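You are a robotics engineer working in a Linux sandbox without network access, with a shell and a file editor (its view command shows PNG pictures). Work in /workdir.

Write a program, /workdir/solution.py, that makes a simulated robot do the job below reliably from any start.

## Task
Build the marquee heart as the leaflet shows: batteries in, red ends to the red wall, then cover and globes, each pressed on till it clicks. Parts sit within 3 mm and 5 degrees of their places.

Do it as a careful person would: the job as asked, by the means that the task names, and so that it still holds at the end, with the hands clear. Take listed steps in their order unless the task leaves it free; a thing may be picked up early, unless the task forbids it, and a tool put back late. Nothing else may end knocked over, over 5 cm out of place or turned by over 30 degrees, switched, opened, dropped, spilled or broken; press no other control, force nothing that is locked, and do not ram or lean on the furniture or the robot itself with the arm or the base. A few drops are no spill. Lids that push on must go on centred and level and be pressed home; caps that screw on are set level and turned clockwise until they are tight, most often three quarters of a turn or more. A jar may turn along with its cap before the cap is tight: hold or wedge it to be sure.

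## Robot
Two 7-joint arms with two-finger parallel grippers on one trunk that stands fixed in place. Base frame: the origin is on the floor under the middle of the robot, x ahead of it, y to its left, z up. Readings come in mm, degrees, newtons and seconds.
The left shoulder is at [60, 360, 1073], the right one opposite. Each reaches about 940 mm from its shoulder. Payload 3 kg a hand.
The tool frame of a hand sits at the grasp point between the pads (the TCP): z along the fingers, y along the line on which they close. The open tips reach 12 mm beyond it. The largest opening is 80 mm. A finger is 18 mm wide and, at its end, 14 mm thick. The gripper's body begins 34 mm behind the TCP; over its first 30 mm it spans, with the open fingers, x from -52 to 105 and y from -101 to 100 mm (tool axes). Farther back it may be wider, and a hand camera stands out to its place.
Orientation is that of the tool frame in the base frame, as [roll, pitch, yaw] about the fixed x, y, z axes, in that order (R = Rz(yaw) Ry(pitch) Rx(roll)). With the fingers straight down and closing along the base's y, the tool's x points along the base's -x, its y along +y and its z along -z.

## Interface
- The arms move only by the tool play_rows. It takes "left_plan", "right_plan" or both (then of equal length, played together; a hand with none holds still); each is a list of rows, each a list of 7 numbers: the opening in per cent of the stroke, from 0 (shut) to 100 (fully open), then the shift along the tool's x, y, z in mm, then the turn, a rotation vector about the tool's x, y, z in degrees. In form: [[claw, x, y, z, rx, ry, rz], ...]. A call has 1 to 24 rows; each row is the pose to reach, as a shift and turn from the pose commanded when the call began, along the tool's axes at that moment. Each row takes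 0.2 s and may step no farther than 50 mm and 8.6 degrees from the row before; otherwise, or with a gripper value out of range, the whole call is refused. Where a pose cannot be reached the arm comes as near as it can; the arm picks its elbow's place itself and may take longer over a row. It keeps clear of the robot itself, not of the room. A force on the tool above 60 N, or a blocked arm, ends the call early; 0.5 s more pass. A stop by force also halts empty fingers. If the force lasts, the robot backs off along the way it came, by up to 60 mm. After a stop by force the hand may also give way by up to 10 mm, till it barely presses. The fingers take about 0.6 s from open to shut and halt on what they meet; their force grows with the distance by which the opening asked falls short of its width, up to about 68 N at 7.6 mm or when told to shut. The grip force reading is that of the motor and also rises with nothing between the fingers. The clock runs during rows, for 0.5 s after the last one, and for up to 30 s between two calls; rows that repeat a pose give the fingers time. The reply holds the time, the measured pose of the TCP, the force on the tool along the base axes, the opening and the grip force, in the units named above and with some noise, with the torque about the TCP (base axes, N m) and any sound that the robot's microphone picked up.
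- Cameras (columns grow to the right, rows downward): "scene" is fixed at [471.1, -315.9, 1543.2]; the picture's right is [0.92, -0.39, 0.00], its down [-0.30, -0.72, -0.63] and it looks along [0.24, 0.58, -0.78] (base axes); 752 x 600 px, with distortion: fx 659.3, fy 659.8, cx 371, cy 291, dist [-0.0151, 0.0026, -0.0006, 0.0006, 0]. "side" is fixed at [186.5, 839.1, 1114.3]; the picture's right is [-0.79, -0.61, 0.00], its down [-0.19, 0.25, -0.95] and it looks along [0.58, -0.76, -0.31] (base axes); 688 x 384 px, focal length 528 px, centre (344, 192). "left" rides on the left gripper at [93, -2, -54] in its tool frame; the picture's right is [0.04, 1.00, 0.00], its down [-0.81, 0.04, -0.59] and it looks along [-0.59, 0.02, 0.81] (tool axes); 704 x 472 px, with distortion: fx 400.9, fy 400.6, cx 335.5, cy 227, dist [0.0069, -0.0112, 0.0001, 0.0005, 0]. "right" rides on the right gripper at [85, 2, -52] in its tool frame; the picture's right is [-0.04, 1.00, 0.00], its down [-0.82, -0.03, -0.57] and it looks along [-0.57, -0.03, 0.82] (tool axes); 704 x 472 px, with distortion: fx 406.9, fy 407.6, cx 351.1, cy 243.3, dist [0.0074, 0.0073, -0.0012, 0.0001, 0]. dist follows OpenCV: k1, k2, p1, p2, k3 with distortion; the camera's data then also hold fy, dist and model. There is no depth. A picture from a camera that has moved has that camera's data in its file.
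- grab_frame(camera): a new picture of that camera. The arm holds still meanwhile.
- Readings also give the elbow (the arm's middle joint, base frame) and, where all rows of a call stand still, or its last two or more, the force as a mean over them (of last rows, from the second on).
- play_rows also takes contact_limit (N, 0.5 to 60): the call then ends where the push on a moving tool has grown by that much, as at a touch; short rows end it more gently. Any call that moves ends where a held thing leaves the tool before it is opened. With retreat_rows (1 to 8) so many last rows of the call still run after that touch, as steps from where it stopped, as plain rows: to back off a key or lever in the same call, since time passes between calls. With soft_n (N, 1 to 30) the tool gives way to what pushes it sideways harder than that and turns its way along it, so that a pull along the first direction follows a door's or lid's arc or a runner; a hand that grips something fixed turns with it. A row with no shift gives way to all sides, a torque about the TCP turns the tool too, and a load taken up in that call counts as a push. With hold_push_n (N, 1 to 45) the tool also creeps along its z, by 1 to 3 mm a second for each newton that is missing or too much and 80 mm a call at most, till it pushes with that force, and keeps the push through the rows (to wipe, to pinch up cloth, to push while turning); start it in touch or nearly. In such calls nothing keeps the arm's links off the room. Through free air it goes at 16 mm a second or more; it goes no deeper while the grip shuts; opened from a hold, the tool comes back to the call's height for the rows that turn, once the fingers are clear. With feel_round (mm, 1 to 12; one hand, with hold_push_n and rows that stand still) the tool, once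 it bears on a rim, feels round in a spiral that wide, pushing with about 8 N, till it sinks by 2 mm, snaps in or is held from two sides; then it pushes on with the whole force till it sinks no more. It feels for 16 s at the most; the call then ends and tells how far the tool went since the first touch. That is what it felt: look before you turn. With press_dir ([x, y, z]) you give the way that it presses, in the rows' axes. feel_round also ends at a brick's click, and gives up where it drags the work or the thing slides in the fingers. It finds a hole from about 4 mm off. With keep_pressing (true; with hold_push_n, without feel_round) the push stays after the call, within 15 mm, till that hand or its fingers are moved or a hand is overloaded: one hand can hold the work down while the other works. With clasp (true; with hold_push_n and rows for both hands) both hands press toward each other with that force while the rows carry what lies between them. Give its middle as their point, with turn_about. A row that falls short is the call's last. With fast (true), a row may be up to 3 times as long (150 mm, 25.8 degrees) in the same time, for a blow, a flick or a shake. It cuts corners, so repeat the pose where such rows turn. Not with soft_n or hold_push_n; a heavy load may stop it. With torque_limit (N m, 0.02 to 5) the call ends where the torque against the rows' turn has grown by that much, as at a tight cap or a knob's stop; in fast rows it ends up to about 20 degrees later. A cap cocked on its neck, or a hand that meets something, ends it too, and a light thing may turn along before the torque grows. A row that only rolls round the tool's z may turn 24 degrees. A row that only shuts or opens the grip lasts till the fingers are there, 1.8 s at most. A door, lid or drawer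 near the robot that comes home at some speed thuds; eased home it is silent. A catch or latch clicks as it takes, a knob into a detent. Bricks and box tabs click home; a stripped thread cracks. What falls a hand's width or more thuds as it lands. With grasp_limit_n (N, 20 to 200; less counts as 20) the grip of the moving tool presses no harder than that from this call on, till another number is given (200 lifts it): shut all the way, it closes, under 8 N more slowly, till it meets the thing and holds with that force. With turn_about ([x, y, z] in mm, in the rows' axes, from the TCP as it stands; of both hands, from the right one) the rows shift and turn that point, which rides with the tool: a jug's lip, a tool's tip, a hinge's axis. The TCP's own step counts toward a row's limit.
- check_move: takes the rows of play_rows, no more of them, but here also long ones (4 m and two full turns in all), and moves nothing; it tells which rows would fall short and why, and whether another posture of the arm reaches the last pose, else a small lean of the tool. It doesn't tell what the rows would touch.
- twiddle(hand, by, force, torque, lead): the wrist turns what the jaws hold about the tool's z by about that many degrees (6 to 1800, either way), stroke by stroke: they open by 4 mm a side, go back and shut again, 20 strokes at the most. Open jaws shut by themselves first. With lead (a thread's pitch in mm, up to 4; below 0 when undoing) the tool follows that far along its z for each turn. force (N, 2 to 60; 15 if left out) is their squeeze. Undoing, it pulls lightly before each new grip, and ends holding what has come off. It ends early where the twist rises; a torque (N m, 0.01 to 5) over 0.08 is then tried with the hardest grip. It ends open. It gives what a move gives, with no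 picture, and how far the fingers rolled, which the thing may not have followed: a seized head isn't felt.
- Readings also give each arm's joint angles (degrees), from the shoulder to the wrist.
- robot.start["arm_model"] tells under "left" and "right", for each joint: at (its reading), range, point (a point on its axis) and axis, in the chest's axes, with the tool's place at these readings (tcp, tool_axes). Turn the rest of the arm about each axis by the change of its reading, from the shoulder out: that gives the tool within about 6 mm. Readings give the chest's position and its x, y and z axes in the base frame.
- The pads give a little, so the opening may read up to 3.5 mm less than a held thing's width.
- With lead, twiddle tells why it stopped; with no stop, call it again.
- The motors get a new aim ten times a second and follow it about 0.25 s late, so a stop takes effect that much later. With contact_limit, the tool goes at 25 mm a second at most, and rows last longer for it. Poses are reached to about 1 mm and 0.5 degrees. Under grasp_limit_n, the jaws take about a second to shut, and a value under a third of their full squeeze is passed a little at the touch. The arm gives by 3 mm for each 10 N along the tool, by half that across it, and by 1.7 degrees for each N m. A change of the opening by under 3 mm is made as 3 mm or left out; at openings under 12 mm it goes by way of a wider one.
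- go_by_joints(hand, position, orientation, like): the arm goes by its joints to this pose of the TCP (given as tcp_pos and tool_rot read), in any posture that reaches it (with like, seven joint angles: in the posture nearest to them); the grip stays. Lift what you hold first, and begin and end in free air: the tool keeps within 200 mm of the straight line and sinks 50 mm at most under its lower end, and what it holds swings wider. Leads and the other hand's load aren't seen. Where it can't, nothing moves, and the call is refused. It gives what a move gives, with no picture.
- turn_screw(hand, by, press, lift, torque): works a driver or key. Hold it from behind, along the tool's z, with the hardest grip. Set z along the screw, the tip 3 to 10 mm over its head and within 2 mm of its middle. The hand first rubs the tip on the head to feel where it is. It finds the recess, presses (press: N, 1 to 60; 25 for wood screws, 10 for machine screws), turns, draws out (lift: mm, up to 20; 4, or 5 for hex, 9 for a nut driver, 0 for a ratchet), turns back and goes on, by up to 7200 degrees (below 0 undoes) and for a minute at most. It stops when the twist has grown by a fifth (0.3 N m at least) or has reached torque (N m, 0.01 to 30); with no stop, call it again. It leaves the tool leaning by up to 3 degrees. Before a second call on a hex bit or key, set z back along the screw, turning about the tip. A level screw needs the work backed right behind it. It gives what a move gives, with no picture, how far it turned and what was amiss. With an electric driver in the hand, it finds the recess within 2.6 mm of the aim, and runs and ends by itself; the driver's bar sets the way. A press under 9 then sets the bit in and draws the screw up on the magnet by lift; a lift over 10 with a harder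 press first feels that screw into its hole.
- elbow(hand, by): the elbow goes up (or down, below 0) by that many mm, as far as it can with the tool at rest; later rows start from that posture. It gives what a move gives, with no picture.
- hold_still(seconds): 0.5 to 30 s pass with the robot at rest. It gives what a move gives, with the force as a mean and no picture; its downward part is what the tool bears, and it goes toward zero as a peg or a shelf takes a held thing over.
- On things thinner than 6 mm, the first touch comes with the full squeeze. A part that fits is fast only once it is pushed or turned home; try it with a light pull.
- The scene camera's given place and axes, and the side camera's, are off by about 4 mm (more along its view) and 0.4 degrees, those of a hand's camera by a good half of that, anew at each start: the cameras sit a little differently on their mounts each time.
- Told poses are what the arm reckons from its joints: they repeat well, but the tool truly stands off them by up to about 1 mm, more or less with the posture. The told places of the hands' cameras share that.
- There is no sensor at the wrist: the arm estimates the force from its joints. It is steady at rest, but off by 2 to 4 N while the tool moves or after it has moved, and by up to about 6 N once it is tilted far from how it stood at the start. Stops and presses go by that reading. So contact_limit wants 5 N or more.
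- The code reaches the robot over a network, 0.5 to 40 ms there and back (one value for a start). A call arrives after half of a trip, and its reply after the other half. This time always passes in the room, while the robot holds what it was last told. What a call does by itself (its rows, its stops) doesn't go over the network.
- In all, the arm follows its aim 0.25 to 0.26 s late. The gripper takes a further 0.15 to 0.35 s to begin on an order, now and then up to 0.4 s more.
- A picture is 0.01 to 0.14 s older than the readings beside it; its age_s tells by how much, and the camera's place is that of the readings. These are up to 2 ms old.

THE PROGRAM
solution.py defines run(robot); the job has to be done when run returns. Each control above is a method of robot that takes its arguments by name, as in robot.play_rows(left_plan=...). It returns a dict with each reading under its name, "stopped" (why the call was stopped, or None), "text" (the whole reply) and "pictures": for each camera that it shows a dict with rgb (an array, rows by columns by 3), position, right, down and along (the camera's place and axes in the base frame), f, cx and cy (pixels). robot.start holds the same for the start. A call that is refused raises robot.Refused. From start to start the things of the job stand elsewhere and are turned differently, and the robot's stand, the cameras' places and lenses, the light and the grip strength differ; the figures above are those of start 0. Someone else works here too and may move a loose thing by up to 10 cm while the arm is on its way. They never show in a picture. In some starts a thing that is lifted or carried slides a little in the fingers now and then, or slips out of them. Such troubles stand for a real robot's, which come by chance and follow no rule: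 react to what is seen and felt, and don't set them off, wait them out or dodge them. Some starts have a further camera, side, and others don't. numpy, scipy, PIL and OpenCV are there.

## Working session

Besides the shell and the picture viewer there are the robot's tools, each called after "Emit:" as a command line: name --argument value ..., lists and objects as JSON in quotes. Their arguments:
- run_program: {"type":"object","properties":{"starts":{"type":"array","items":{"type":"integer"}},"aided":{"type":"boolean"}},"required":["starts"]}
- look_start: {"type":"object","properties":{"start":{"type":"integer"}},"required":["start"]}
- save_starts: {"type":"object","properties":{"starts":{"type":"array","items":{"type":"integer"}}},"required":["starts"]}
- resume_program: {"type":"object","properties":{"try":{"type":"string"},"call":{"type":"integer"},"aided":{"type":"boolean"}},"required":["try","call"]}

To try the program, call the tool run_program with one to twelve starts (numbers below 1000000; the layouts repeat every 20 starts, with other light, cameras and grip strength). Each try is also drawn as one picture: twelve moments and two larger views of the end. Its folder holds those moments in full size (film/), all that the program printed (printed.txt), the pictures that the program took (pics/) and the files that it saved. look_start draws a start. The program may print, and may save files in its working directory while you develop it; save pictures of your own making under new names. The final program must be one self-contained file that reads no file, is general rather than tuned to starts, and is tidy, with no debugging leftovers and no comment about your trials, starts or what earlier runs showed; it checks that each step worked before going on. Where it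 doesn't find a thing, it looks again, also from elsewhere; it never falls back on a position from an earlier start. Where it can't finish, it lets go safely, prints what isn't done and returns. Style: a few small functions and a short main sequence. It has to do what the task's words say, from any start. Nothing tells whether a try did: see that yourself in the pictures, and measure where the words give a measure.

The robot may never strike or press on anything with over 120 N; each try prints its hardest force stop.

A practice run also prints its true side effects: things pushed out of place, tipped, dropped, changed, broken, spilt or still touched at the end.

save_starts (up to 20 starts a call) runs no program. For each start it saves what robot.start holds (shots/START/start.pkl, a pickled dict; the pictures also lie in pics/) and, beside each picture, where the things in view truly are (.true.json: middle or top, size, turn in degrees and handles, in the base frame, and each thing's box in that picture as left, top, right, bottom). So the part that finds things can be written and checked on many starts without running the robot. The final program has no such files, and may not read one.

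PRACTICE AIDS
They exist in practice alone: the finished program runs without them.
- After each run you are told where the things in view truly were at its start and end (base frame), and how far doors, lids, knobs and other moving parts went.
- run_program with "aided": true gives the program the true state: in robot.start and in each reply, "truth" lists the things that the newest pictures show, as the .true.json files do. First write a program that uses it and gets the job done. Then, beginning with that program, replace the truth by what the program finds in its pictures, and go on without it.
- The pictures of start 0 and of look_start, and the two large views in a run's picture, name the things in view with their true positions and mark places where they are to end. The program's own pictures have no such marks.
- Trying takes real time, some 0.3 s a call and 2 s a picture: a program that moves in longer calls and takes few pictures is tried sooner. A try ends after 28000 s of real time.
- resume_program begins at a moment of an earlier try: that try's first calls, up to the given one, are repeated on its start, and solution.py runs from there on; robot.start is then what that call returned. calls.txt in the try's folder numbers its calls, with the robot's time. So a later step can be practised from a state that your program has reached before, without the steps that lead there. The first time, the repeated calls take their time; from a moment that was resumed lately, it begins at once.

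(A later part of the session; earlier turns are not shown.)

```bash
cd /workdir && cat src/10_shapes.py src/20_view.py src/30_find.py
```

```text
"""Builds the marquee heart: two batteries, their cover, four white and four gold globes.

Lengths are in mm and angles in degrees; a frame is a 4 x 4 matrix. The hand cameras find each
thing by its colour and then fit its outline to the edges in the picture.
"""
from collections import namedtuple
from copy import copy
from dataclasses import dataclass
from itertools import permutations, product

import cv2
import numpy as np
from numpy.linalg import inv, norm
from scipy.ndimage import gaussian_filter1d
from scipy.spatial.transform import Rotation


class Miss(Exception):
    """A step did not work out; it may be tried again."""


# ---------------------------------------------------------------- frames and shapes

def frame_at(place=(0, 0, 0), yaw=0, pitch=0, roll=0):
    frame = np.eye(4)
    frame[:3, :3] = Rotation.from_euler("xyz", [roll, pitch, yaw], degrees=True).as_matrix()
    frame[:3, 3] = place
    return frame


def hand_at(place, heading, lean):
    """A tool frame with its fingers down and its camera toward the heading, raised by the lean."""
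    return frame_at(place, heading, -lean, 180)


def moved(frame, shift, turn=(0, 0, 0)):
    """The frame shifted, and turned about its own origin, in the base's axes."""
    result = frame.copy()
    result[:3, :3] = Rotation.from_rotvec(turn, degrees=True).as_matrix() @ frame[:3, :3]
    result[:3, 3] += shift
    return result


def raised(frame, height):
    return moved(frame, (0, 0, height))


def carry(frame, points):
    return np.asarray(points, float) @ frame[:3, :3].T + frame[:3, 3]


def bearing(vector):
    return np.degrees(np.arctan2(vector[1], vector[0]))


def wrapped(angle, middle=0):
    return (angle - middle + 180) % 360 + middle - 180


def turn_between(start, end):
    return Rotation.from_matrix(start[:3, :3].T @ end[:3, :3]).as_rotvec(degrees=True)


def ring(radius, count=40):
    angles = np.linspace(0, 2 * np.pi, count, endpoint=False)
    return radius * np.c_[np.cos(angles), np.sin(angles), 0 * angles]


def lathe(*profile):
    return np.vstack([ring(radius) + (0, 0, z) for radius, z in profile])


def block(xs, ys, zs):
    return np.array(list(product(xs, ys, zs)), float)


# The kit at its nominal size; the cameras measure its true scale. The heart's frame lies on the
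# table under its middle, with y toward the notch. A battery's x points to its red end. A globe's
# origin is the middle of its ball, with the neck along -z.
FLOOR, DISC_TOP, PEG_TOP, RIM_TOP = 11.3, 14.7, 24.1, 25.5
BALL, NECK, GLOBE_IN_HOLDER, BATTERY_ON_REST = 14.33, 24.0, 29.6, 14.3
COVER_HALF = np.array([31.2, 27.25, 11.08])
BAYS = np.array([(0, 17.0, 22.1), (0, -10.4, 22.1)])
COVER_SEAT = np.array([0, 3.3, FLOOR + COVER_HALF[2]])
SOCKETS = np.array([(0, -80, 0), (54.9, -27.95, 0), (102.45, 31.9, 0), (62.6, 85.85, 0),
                    (0, 58.5, 0), (-62.6, 85.85, 0), (-102.45, 31.9, 0), (-54.9, -27.95, 0)])
LOBE = [(62 + 68 * np.cos(a), 46 + 68 * np.sin(a), 0) for a in np.radians(range(-44, 156, 8))]
HEART_OUTLINE = np.vstack([[(0, -115, 0)], LOBE, np.array(LOBE)[::-1] * (-1, 1, 1)])

# A solid is a convex cloud of points. Its edge tells how light, redness and yellowness change
# across its outline: one row for a change of known sign, several for any change.
Solid = namedtuple("Solid", "points edge")
TO_LIGHT, TO_PINK, FROM_YELLOW = [(1, 0, 0)], [(0, 1, 0)], [(0, 0.3, -1)]
ANY_EDGE, HUE_EDGE = np.eye(3), np.diag([0.25, 1, 0.7])
GLOBE = [lathe(*[(BALL * np.cos(a), BALL * np.sin(a)) for a in np.radians(range(-90, 91, 9))]),
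         lathe((8, -11.5), (8, -NECK))]
GLOBES = ("white", "gold")
SOLIDS = {
    "battery": [Solid(lathe((6.77, -23.65), (6.77, 22.3))[:, ::-1], HUE_EDGE)],
    "cover": [Solid(block((-1, 1), (-1, 1), [1]) * COVER_HALF, ANY_EDGE),
              Solid(block((-1, 1), (-1, 1), (-1, 1)) * COVER_HALF, 0.8 * ANY_EDGE)],
    "white": [Solid(points, ANY_EDGE) for points in GLOBE],
    "gold": [Solid(points, ANY_EDGE) for points in GLOBE],
    "heart": [Solid(lathe((3.8, DISC_TOP), (3.8, PEG_TOP - 0.7), (3.1, PEG_TOP)) + socket, FROM_YELLOW)
              for socket in SOCKETS]
    + [Solid(lathe((10.33, FLOOR), (10.33, DISC_TOP)) + socket, TO_PINK) for socket in SOCKETS],
}


def fingers(opening):
    """The two fingers as convex clouds in the tool frame."""
    finger = np.vstack([block((-5, 5), (0, 14), [12]), block((-9.3, 9.3), (0, 14.5), [9.5]),
                        block((-10.5, 10.5), (0, 19), [-6]), block((-12, 12), (12, 32), [-30])]) + (0, opening / 2, 0)
    return [finger, finger * (1, -1, 1)]


@dataclass(eq=False)
class Thing:
    kind: str
    frame: np.ndarray
    scale: float
    match: float = 0.0

    @property
    def place(self):
        return self.frame[:3, 3]

    def at(self, points):
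        return carry(self.frame, self.scale * np.asarray(points, float))

    def clouds(self):
        return [self.at(solid.points) for solid in SOLIDS[self.kind]]

    def put(self, frame):
        return Thing(self.kind, frame, self.scale, self.match)


# ---------------------------------------------------------------- pictures

def sample(image, pixels, outside=0):
    flat = np.asarray(pixels, np.float32).reshape(-1, 2)
    rows = np.resize(flat, (len(flat) // 1000 + 1, 1000, 2))
    values = cv2.remap(image, rows, None, cv2.INTER_LINEAR, borderValue=outside)
    return values.reshape(-1, *image.shape[2:])[:len(flat)].reshape(pixels.shape[:-1] + image.shape[2:])


def colour_cast(rgb):
    """The commonest tint in a picture of the grey room."""
    pixels = rgb[::4, ::4].reshape(-1, 3) + 1.0
    pixels = pixels[(pixels.max(1) < 250) & (pixels.min(1) > 40)]
    tints = np.log(pixels / pixels[:, 1:2])
    cast = np.median(tints, 0)
    for _ in range(3):
        cast = np.median(tints[np.argsort(norm(tints - cast, axis=1))[:len(tints) // 2]], 0)
    return np.exp(cast)


class View:
    """A picture from a hand camera, freed of its colour cast, with the camera's geometry."""

    def __init__(self, picture, shift, cast, hidden):
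        axes = np.array([picture["right"], picture["down"], picture["along"]]).T
        self.axes = Rotation.from_matrix(axes).as_matrix()
        self.place = np.array(picture["position"]) + shift
        self.focal = np.array([picture["f"], picture.get("fy", picture["f"])])
        self.centre = np.array([picture["cx"], picture["cy"]])
        self.lens = picture.get("dist", np.zeros(5))
        self.size = np.array(picture["rgb"].shape[1::-1])
        rgb = np.minimum(picture["rgb"] / cast, 255 / cast.max()).astype(np.float32)
        r, g, b = cv2.split(cv2.GaussianBlur(rgb, (0, 0), 0.7) + 8)
        self.colour = cv2.merge([(r + g + b) / 3, r - g, g - b])
        self.light, self.red, self.yellow = g, np.log(r / g), np.log(g / b)
        self.free = np.ones(g.shape, np.float32)
        for cloud in hidden:
            cv2.fillConvexPoly(self.free, cv2.convexHull(self.project(cloud).astype(np.int32)), 0)
        self.free = cv2.erode(self.free, np.ones((7, 7)), borderValue=0)

    def project(self, points):
        local = (points - self.place) @ self.axes
        x, y = np.moveaxis(np.clip(local[..., :2] / np.maximum(local[..., 2:], 1), -4, 4), -1, 0)
        k1, k2, p1, p2, k3 = self.lens
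        r2 = np.minimum(x * x + y * y, 2.5)
        gain = 1 + r2 * (k1 + r2 * (k2 + r2 * k3)) + 2 * (p1 * y + p2 * x)
        return np.stack([x * gain + p2 * r2, y * gain + p1 * r2], -1) * self.focal + self.centre

    def within(self, frame):
        """The same view for points given in that frame."""
        view = copy(self)
        view.axes, view.place = frame[:3, :3].T @ self.axes, carry(inv(frame), self.place)
        return view

    def shows(self, points):
        return sample(self.free, self.project(points)) > 0.5

    def mask(self, name):
        red, yellow = self.red, self.yellow
        return {"pink": (red > 0.17) & (red - 0.7 * yellow > 0.17),
                "red": red > 0.62,
                "teal": red < -0.22,
                "gold": (yellow > 0.45) & (yellow > 1.8 * red),
                "wood": (red > 0.1) & (yellow > 0.17),
                "white": (abs(red) < 0.13) & (abs(yellow) < 0.16)}[name].astype(np.float32)

    def share(self, name, points):
        """How many of the points show this colour, of those that can be seen."""
        seen = self.shows(points)
        return (sample(self.mask(name), self.project(points)) * seen).sum(-1) / np.maximum(seen.sum(-1), 1)

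    def grid(self, height, cell):
        """Points on a level plane under the camera."""
        span = np.arange(-1, 1, cell / (1.3 * (self.place[2] - height))) * 1.3 * (self.place[2] - height)
        middle = self.place + self.axes[:, 2] * (height - self.place[2]) / min(self.axes[2, 2], -0.6)
        xs = middle[0] + span
        return np.stack(np.meshgrid(xs[(xs > 330) & (xs < 1030)], middle[1] + span, height), -1)[:, :, 0]


# ---------------------------------------------------------------- fitting outlines to edges

def outline(view, cloud):
    """Points along the outline of a convex cloud, with their pixels and outward normals."""
    pixels = view.project(cloud)
    first = cv2.convexHull(pixels.astype(np.float32), returnPoints=False)[:, 0]
    second = np.roll(first, -1)
    sides = pixels[second] - pixels[first]
    lengths = norm(sides, axis=1) + 1e-9
    ends = np.cumsum(lengths)
    along = np.linspace(0, ends[-1], int(np.clip(ends[-1] / 3, 24, 400)), endpoint=False)
    side = np.searchsorted(ends, along)
    back = ((ends[side] - along) / lengths[side])[:, None]
    points = cloud[first[side]] * back + cloud[second[side]] * (1 - back)
    return points, view.project(points), sides[side, ::-1] * (1, -1) / lengths[side, None]


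def covered(pixels, edge_pixels, normals):
    return (pixels @ normals.T - (edge_pixels * normals).sum(1)).max(1) < 2


def nearest_edges(view, pixels, normals, edge, reach):
    """How far along each normal the best edge lies, and how strong it is."""
    steps = np.arange(-np.ceil(reach) - 2, np.ceil(reach) + 2.1, 0.5)
    lines = np.clip(pixels[:, None] + steps[:, None] * normals[:, None], 0, view.size - 1)
    slope = 2 * gaussian_filter1d(sample(view.colour, lines) @ np.transpose(edge), 1.6, axis=1, order=1)
    slope = slope[..., 0] if len(edge) == 1 else norm(slope, axis=2)
    before, here, after, steps = slope[:, 3:-5], slope[:, 4:-4], slope[:, 5:-3], steps[4:-4]
    peaks = np.where((here >= before) & (here >= after), np.maximum(here, 0), 0)
    best = np.arange(len(pixels)), (np.sqrt(peaks) / (1 + (steps / reach) ** 2)).argmax(1)
    bend = np.minimum(before[best] + after[best] - 2 * here[best], -1e-6)
    return steps[best[1]] + np.clip((before[best] - after[best]) / bend, -1, 1) / 4, peaks[best]


def edge_samples(view, thing, solids, hidden, reach):
    """For each visible outline point: the point, its normal, the edge's pixel and its strength."""
    outlines = [outline(view, thing.at(solid.points)) for solid in solids]
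    screens = [outline(view, cloud) for cloud in hidden]
    rows = [np.zeros((0, 8))]
    for i, (points, pixels, normals) in enumerate(outlines):
        seen = view.shows(points)
        others = [outlines[j] for j, solid in enumerate(solids)
                  if j < i or (j > i and solid.edge is solids[i].edge)]
        for other in others + screens if seen.any() else []:
            seen &= ~covered(pixels, *other[1:])
        if seen.any():
            points, pixels, normals = points[seen], pixels[seen], normals[seen]
            offsets, strengths = nearest_edges(view, pixels, normals, solids[i].edge, reach)
            rows.append(np.c_[points, normals, pixels + offsets[:, None] * normals, strengths])
    return np.vstack(rows)


def fit(views, guess, slack, reach=5.0, hidden=(), solids=None):
    """Moves the guess till its outline lies on edges; match is the share of it that does.

    slack: how far the guess may be off along and about the base's x, y and z, and in scale.
    """
    def changed(change):
        return Thing(guess.kind, moved(guess.frame, change[:3], change[3:6]), guess.scale * (1 + change[6]))

    def misses(change):
        return np.concatenate([((view.project(changed(change).at(points)) - rows[:, 5:7]) * rows[:, 3:5]).sum(1)
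                               for view, points, rows in zip(views, local, found)])

    change, stiffness = np.zeros(7), np.diag(1 / np.maximum(slack, 1e-5) ** 2)
    pixels_per_mm = views[0].focal[0] / norm(guess.place - views[0].place)
    for window in np.geomspace(max(reach * pixels_per_mm, 3), 2.5, 5):
        thing = changed(change)
        found = [edge_samples(view, thing, solids or SOLIDS[guess.kind], hidden, window) for view in views]
        local = [carry(inv(thing.frame), rows[:, :3]) / thing.scale for rows in found]
        strengths = np.concatenate([rows[:, 7] for rows in found])
        if len(strengths) < 12:
            return Thing(guess.kind, guess.frame, guess.scale)
        start, errors = change, misses(change)
        slopes = np.array([misses(change + step) - errors for step in 1e-4 * np.eye(7)]).T / 1e-4
        for width in np.geomspace(window, window / 5, 6):
            left = errors + slopes @ (change - start)
            weighted = slopes.T * (np.clip(strengths / 4, 0, 1) ** 2 / (1 + (left / width) ** 2) ** 2)
            change = change - np.linalg.solve(weighted @ slopes + stiffness, weighted @ left + stiffness @ change)
    thing = changed(change)
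    thing.match = np.mean((abs(misses(change)) < 1.2) & (strengths > 1.5))
    return thing


def best_fit(views, guess, slack, reach, hidden=(), solids=None):
    """The best of five fits that begin a little apart."""
    return max((fit(views, guess.put(moved(guess.frame, step)), slack, reach, hidden, solids)
                for step in [0, *ring(0.7 * reach, 4)]), key=lambda thing: thing.match)


def camera_shift(view, tool, opening):
    """How far the camera sits off its told place (tool axes), from where it sees the dark pads."""
    pad = block((-9.2, 9.2), (0, 9.5), (-5, 9.55)) + (0, opening / 2, 0)
    inner = block((-11, 11), (-opening / 2 - 2, opening / 2 + 2), (-7, 13))
    back = block((-12, -6), (-opening, opening), (-9, -4))
    pads = Thing("pads", tool, 1)
    for reach in (7, 3):
        pads = best_fit([view], pads, (3, 3, 3, 0, 0, 0, 0), reach, [carry(tool, inner), carry(tool, back)],
                        [Solid(pad, TO_LIGHT), Solid(pad * (1, -1, 1), TO_LIGHT)])
    return tool[:3, :3].T @ (tool[:3, 3] - pads.place), pads.match


# ---------------------------------------------------------------- finding things

ON_TABLE = (10, 10, 0.7, 0, 0, 10, 0)


def peaks(score, least, spacing, count=12):
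    top = (score >= cv2.dilate(score, np.ones((spacing, spacing)))) & (score > least)
    chosen = []
    for index in sorted(map(tuple, np.argwhere(top)), key=lambda index: -score[index]):
        if len(chosen) < count and all(norm(np.subtract(index, other)) > spacing / 2 for other in chosen):
            chosen.append(index)
    return chosen


def search(view, mask, shape, height, cell, yaws, least):
    """Frames at which a level shape is filled by the mask and its surroundings are not."""
    grid = view.grid(height, cell)
    top = sample((2 * mask - 1) * view.free, view.project(grid))
    half = int(norm(shape, axis=1).max() / cell) + 6
    scores = []
    for yaw in yaws:
        inner = np.zeros((2 * half + 1, 2 * half + 1), np.float32)
        cv2.fillPoly(inner, [np.rint(carry(frame_at(yaw=yaw), shape)[:, :2] / cell + half).astype(np.int32)], 1)
        outer = cv2.dilate(inner, cv2.getStructuringElement(cv2.MORPH_ELLIPSE, (11, 11))) - inner
        kernel = 0.6 * inner / inner.sum() - 0.4 * outer / outer.sum()
        scores.append(cv2.filter2D(top, -1, kernel, borderType=cv2.BORDER_CONSTANT))
    best = np.argmax(scores, 0)
    return [frame_at(grid[index], yaws[best[index]]) for index in peaks(np.max(scores, 0), least, half)]


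def rectangle(half_x, half_y):
    return np.array([(1, 1, 0), (-1, 1, 0), (-1, -1, 0), (1, -1, 0)]) * (half_x, half_y, 0)


def find_heart(view, table, scale, height_slack):
    mask, shape = view.mask("pink"), (scale + 0.02) * HEART_OUTLINE
    frames = [frame for yaw in range(0, 360, 30)
              for frame in search(view, mask, shape, table + RIM_TOP, 5, range(yaw, yaw + 30, 6), 0.45)[:2]]
    hearts = [fit([view], Thing("heart", raised(frame, -RIM_TOP), scale), (15, 15, height_slack, 0, 0, 8, 0), 14)
              for frame in frames]
    hearts = [best_fit([view], heart, (15, 15, height_slack, 0, 0, 8, 0), 8) for heart in hearts if heart.match > 0.3]
    hearts = [heart for heart in hearts if heart.match > 0.5 and view.shows(heart.at(SOCKETS)).sum() > 4]
    return max(hearts, key=lambda heart: heart.match, default=None)


def find_batteries(view, heart):
    found = []
    height = heart.at((0, 0, BATTERY_ON_REST))[2] + 4
    for frame in search(view, view.mask("teal"), rectangle(16, 6.5), height, 1.5, range(0, 180, 10), 0.3):
        ends = [frame @ frame_at(yaw=yaw) @ frame_at((7, 0, 0)) for yaw in (0, 180)]
        reds = [view.share("red", carry(end, ring(4) + (16, 0, 0))) for end in ends]
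        if max(reds) > 0.3:
            found.append(best_fit([view], Thing("battery", raised(ends[np.argmax(reds)], -4), heart.scale), ON_TABLE, 4))
    return found


def find_covers(view, heart):
    """The cover is as grey as the table, so it is known by four edges round a plain top."""
    grid = view.grid(heart.at(2 * COVER_HALF)[2], 1.5)
    pixels = view.project(grid)
    top = cv2.GaussianBlur(sample(np.log(view.light) + 2 * view.yellow, pixels), (0, 0), 1)
    slope = cv2.Sobel(top, -1, 1, 0) + 1j * cv2.Sobel(top, -1, 0, 1)
    edges = slope ** 2 / (abs(slope) ** 2 + 0.12 ** 2) * sample(view.free, pixels)
    plain = sample(view.mask("white") * view.free, pixels) * (1 - abs(edges))
    yaws, scores = range(0, 180, 6), []
    for yaw in yaws:
        spin = np.exp(-1j * np.radians(yaw))
        local = (np.arange(-32, 33) + 1j * np.arange(-32, 33)[:, None]) * 1.5 * spin / heart.scale
        x, y = abs(local.real) - COVER_HALF[0], abs(local.imag) - COVER_HALF[1]
        sides, inside = np.exp(-x * x / 5) * (y < -2) - np.exp(-y * y / 5) * (x < -2), np.maximum(x, y) < -4
        scores.append(np.maximum(cv2.filter2D((edges * spin ** 2).real, -1, sides / abs(sides).sum()), 0)
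                      * cv2.filter2D(plain, -1, inside / inside.sum()))
    best = np.argmax(scores, 0)
    frames = [frame_at(grid[index] - (0, 0, heart.scale * COVER_HALF[2]), yaws[best[index]] + turn)
              for index in peaks(np.max(scores, 0), 0.35, 25, 4) for turn in (0, 90)]
    return [best_fit([view], Thing("cover", frame, heart.scale), ON_TABLE, 3) for frame in frames]


def ball_rim(view, centres, radius, count=20):
    """Points round balls, as the camera sees them."""
    rays = centres - view.place
    across = np.cross(rays, view.axes[:, 1])
    upward = np.cross(rays, across)
    axes = np.stack([across, upward], -2)
    return centres[..., None, :] + ring(radius, count)[:, :2] @ (axes / norm(axes, axis=-1, keepdims=True))


def globe_colour(view, centre):
    inside = np.vstack([ball_rim(view, centre, radius) for radius in (4, 8, 11)])
    return next((name for name in ("gold", "white") if view.share(name, inside) > 0.7), None)


def find_globes(view, heart):
    grid = view.grid(heart.at((0, 0, GLOBE_IN_HOLDER))[2], 2)
    likely = sample(np.maximum(view.mask("gold"), view.mask("white")) * view.free, view.project(grid)) > 0.5
    inner, outer = (view.project(ball_rim(view, grid[likely], heart.scale * BALL + step)) for step in (-2.5, 2))
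    step = norm(sample(view.colour, inner) - sample(view.colour, outer), axis=-1)
    score = np.zeros(likely.shape, np.float32)
    score[likely] = (np.sqrt(np.clip(step / 50, 0, 1)) * sample(view.free, outer)).mean(1)
    found = []
    for index in peaks(score, 0.5, 11, 30):
        colour = globe_colour(view, grid[index])
        if colour:
            found.append(fit([view], Thing(colour, frame_at(grid[index]), heart.scale),
                             (10, 10, 8, 0, 0, 0, 0), 3, solids=SOLIDS[colour][:1]))
    return found




FINDERS = {"battery": find_batteries, "cover": find_covers, "white": find_globes, "gold": find_globes}
LEAST_MATCH = {"battery": 0.55, "cover": 0.62, "white": 0.78, "gold": 0.6}


def distinct(things):
    """The best match of each group of things that lie at one place."""
    kept = []
    for thing in sorted(things, key=lambda thing: -thing.match):
        if thing.match > LEAST_MATCH[thing.kind] and all(norm((thing.place - other.place)[:2]) > 12 for other in kept):
            kept.append(thing)
    return kept
```

```bash
cd /workdir && cat src/40_arm.py src/50_plan.py
```

```text
# ---------------------------------------------------------------- an arm

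FULL_OPEN, TIP = 80, 12


class Arm:
    def __init__(self, robot, side):
        self.robot, self.side, self.reply = robot, side, robot.start
        self.sign = 1 if side == "left" else -1
        self.shoulder = np.array(robot.start["chest position"]) + (60, 360 * self.sign, 0)
        self.opening, self.sounds, self.held = FULL_OPEN, "", None
        self.cast, self.shift = np.ones(3), np.zeros(3)

    def reading(self, name):
        return np.array(self.reply[f"{self.side}_{name}"], float)

    @property
    def tool(self):
        return frame_at(self.reading("tcp_pos"), *self.reading("tool_rot")[::-1])

    @property
    def push(self):
        return self.reading("wrist_force")[2]

    def outward(self, place):
        return bearing(place - self.shoulder)

    def twist(self, tool):
        """How far the wrist is wound up from where the camera points away from the shoulder."""
        return wrapped(self.sign * (bearing(tool[:, 0]) - self.outward(tool[:3, 3])), 135)

    def stretch(self, tool):
        """The distance from the shoulder to the wrist, which lies 88 mm off the tool's axis."""
        x, y, z = carry(inv(tool), self.shoulder)
        return np.hypot(np.hypot(x, y) - 88, z + 207)

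    def play(self, frames, **limits):
        """Plays one row for each frame; tells whether they ran to their end."""
        tool = self.tool
        rows = [np.r_[100 * self.opening / FULL_OPEN, carry(inv(tool), frame[:3, 3]), turn_between(tool, frame)].tolist()
                for frame in frames]
        self.reply = self.robot.play_rows(**{f"{self.side}_plan": rows}, **limits)
        self.sounds += str(self.reply.get("heard") or "")
        return not self.reply["stopped"]

    def glide(self, goal, step=40, **limits):
        """Goes straight to the goal, turning the wrist the way round that it can turn."""
        start = self.tool
        spin = (self.sign * (self.twist(goal) - self.twist(start))
                + wrapped(self.outward(goal[:3, 3]) - self.outward(start[:3, 3])))
        way, tilt = (goal - start)[:3, 3], start[:3, :3] @ turn_between(moved(start, 0, (0, 0, spin)), goal)
        count = int(max(norm(way) / step, (abs(spin) + norm(tilt)) / 7.5)) + 1
        frames = [moved(moved(start, part * way, part * tilt), 0, (0, 0, part * spin))
                  for part in np.arange(1, count + 1)[:20] / count]
        return self.play(frames, **limits) and (count <= 20 or self.glide(goal, step, **limits))

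    def move(self, goal, step=40, **limits):
        if not self.glide(goal, step, **limits):
            raise Miss(f"the {self.side} hand was stopped: {self.reply['stopped']}")

    def settle(self, goal):
        """Moves to the goal and takes out what the arm is off by."""
        for _ in range(3):
            self.move(goal, 20)
            if norm((goal - self.tool)[:2, 3]) < 0.35 and norm(turn_between(self.tool, goal)) < 0.5:
                return
        if norm((goal - self.tool)[:3, 3]) > 2:
            raise Miss(f"the {self.side} hand falls short")

    def travel(self, goal, height):
        """Moves to the goal, crossing the table no lower than that height."""
        if self.tool[2, 3] < height - 3:
            self.move(raised(self.tool, height - self.tool[2, 3]), 20)
        self.move(raised(goal, max(0, height - goal[2, 3])))
        if goal[2, 3] < height:
            self.move(goal, 20)

    def grip(self, opening):
        self.opening = min(opening, FULL_OPEN)
        self.play([self.tool])

    def bear(self, newtons, sink=0):
        """Adds that much to the downward push, allowing for how the joints and the wrist give."""
        tool, axes = self.tool, frame_at(yaw=self.outward(self.tool[:3, 3]))[:3, :3]
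        lever = norm((tool[:3, 3] - self.shoulder)[:2]) / 1000
        give = axes @ (0.21, 0, 0.7 * lever ** 2) + tool[:3, :3] @ ((0.15, 0.15, 0.3) * tool[2, :3])
        return self.glide(moved(tool, -newtons * give - (0, 0, sink), 0.055 * lever * newtons * axes[:, 1]), 2.5)

    def press(self, rest, most, lowest):
        """Pushes down harder step by step till something clicks, then eases off."""
        height = self.tool[2, 3]
        log, first = [], self.tool[:2, 3]  #D
        for _ in range(12):
            log.append(f"{self.tool[2, 3] - lowest - 2.5:.1f}/{self.push - rest:.0f}")  #D
            missing, sunk, height = most - self.push + rest, height - self.tool[2, 3], self.tool[2, 3]
            if self.sounds or missing < 2 or height < lowest or not self.bear(min(missing, 7), sunk):
                break
        self.bear(min(0, rest - self.push))
        note("press", *log, self.sounds or "NOCLICK", "eased", self.push - rest, self.tool[:2, 3] - first)  #D

    def picture(self):
        return self.robot.grab_frame(camera=self.side)["pictures"][self.side]

    def calibrate(self, stations):
        """Measures the camera's colour cast and true place on the way through these poses."""
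        casts, shifts = [], []
        for station in stations:
            self.move(station)
            picture = self.picture()
            casts.append(colour_cast(picture["rgb"]))
            shifts.append(camera_shift(View(picture, 0, casts[-1], []), self.tool, self.reading("grip_width"))[0])
        self.cast, self.shift = np.median(casts, 0), np.median(shifts, 0)
        note("shift", self.side, self.shift, np.ptp(shifts, axis=0), self.cast)  #D

    def look(self):
        hidden = [carry(self.tool, finger) for finger in fingers(self.reading("grip_width"))]
        return View(self.picture(), self.tool[:3, :3] @ self.shift, self.cast, hidden)


# ---------------------------------------------------------------- planning grasps

# depth: how far the fingertips reach below the part's middle; turns: the headings at which the
# jaws fit the part; period: the turn after which the part looks the same; leans: the best first.
Grasp = namedtuple("Grasp", "depth turns period leans")
GLOBE_GRASP = Grasp(7.5, range(0, 360, 15), 15, (24, 30, 16))
GRASPS = {"battery": Grasp(4.0, (0, 180), 360, (0, 12, 22, -12)),
          "cover": Grasp(3.0, (0, 90, 180, 270), 180, (12, 22, 0, -12)),
          "white": GLOBE_GRASP, "gold": GLOBE_GRASP}
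Plan = namedtuple("Plan", "cost arm pick place")
UNFIT = 100  # the cost from which a plan is not safe to play
HAND = np.vstack([block((-17, 17), range(-100, 101, 10), [-34]),
                  block((-52, -40), range(-24, 25, 12), (-52, -70)),
                  block((80, 112), (-25, 0, 25), (-55, -88))])


def width_of(part, tool):
    if part.kind == "cover":
        return 2 * part.scale * COVER_HALF[np.argmax(abs(tool[:3, 1] @ part.frame[:3, :3]))]
    return part.scale * (13.67 if part.kind == "battery" else 2 * BALL)


def hand_on(place, heading, lean, depth):
    """The tool frame whose rounded fingertips reach that far below the place."""
    tool = hand_at(place, heading, lean)
    tips = carry(tool, [(0, 0, TIP), (-5, 0, TIP - 0.7), (5, 0, TIP - 0.7), (-9, 0, TIP - 2.5), (9, 0, TIP - 2.5)])
    return tool @ frame_at((0, 0, (place[2] - depth - tips[:, 2].min()) / tool[2, 2]))


class Relief:
    """How high things stand on the table, with a wall for the leaflet behind them."""

    CORNER = np.array([200, -1000])

    def __init__(self, heart, things, without=None):
        self.heights = np.full((2000, 1000), heart.place[2], np.float32)
        rim = heart.at(HEART_OUTLINE + (0, 0, RIM_TOP))
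        clouds = [np.vstack([a + ring(3), b + ring(3)]) for a, b in zip(rim, np.roll(rim, 1, 0))]
        clouds += [cloud for thing in [heart, *things] if thing is not without for cloud in thing.clouds()]
        clouds += [ring(27) + (*thing.place[:2], heart.at((0, 0, FLOOR))[2])
                   for thing in things if thing.kind in GLOBES]
        for cloud in sorted(clouds, key=lambda cloud: cloud[:, 2].max()):
            corners = cv2.convexHull(np.rint(cloud[:, :2] - self.CORNER).astype(np.int32))
            cv2.fillConvexPoly(self.heights, corners, cloud[:, 2].max())
        self.back, self.table = np.vstack(clouds)[:, 0].max() + 15, heart.place[2]

    def room(self, points):
        """The least height of the points above what is under them."""
        columns, rows = np.clip(points[:, :2] - self.CORNER, 0, (999, 1999)).astype(int).T
        return (points[:, 2] - np.maximum(self.heights[rows, columns], self.table + 2 * (points[:, 0] - self.back))).min()


def pose_cost(arm, tool, width, relief):
    """Grows as the arm nears the end of its reach or turn, or the hand nears other things."""
    twist = arm.twist(tool)
    cost = np.exp((arm.stretch(tool) - 690) / 5) + np.exp((abs(twist - 135) - 155) / 4.5) + abs(twist - 15) / 90
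    for margin, weight in ((3, UNFIT), (8, 3)):
        finger = np.vstack([block((-x - margin, 0, x + margin), width / 2 + np.linspace(2, thick + margin, 4), [z])
                            for x, thick, z in ((3, 14, TIP - 1), (7, 15, 8), (9, 19, -6))])
        finger = carry(tool, np.vstack([finger, finger * (1, -1, 1)]))
        finger[:, 2] = np.maximum(finger[:, 2], relief.table + 2)
        cost += weight * (relief.room(finger) < 1)
    return cost + np.exp((1 - relief.room(carry(tool, HAND))) / 3 + 3)


def options(arms, thing, relief):
    """For each arm and way of holding the thing where it is: the least cost and its tool frame."""
    grasp, best = GRASPS[thing.kind], {}
    for arm, (rank, lean), turn in product(arms, enumerate(grasp.leans), grasp.turns):
        tool = hand_on(thing.place, bearing(thing.frame[:, 0]) + turn, lean, grasp.depth)
        key = arm, lean, turn % grasp.period
        cost = rank / 2 + pose_cost(arm, tool, width_of(thing, tool), relief) if arm.stretch(tool) < 730 else 1e6
        if key not in best or cost < best[key][0]:
            best[key] = cost, tool
    return best


def lined_up(part, goal):
    """The part's frame shifted to the goal's place and turned to its nearest like heading."""
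    period = 1e-6 if part.kind in GLOBES else GRASPS[part.kind].period
    turn = (bearing(goal[:, 0]) - bearing(part.frame[:, 0]) + period / 2) % period - period / 2
    return moved(part.frame, goal[:3, 3] - part.place, (0, 0, turn))


def placing(arm, seated, relief):
    """The best tool frame that brings the held part to its seat."""
    tools = [seated.frame @ frame_at(yaw=turn) @ inv(arm.held.frame) for turn in range(0, 360, GRASPS[seated.kind].period)]
    return min(tools, key=lambda tool: pose_cost(arm, tool, width_of(seated, tool), relief))


def joined(picks, places):
    return min((Plan(picks[key][0] + places[key][0], key[0], picks[key][1], places[key][1]) for key in picks),
               key=lambda plan: plan.cost)
```

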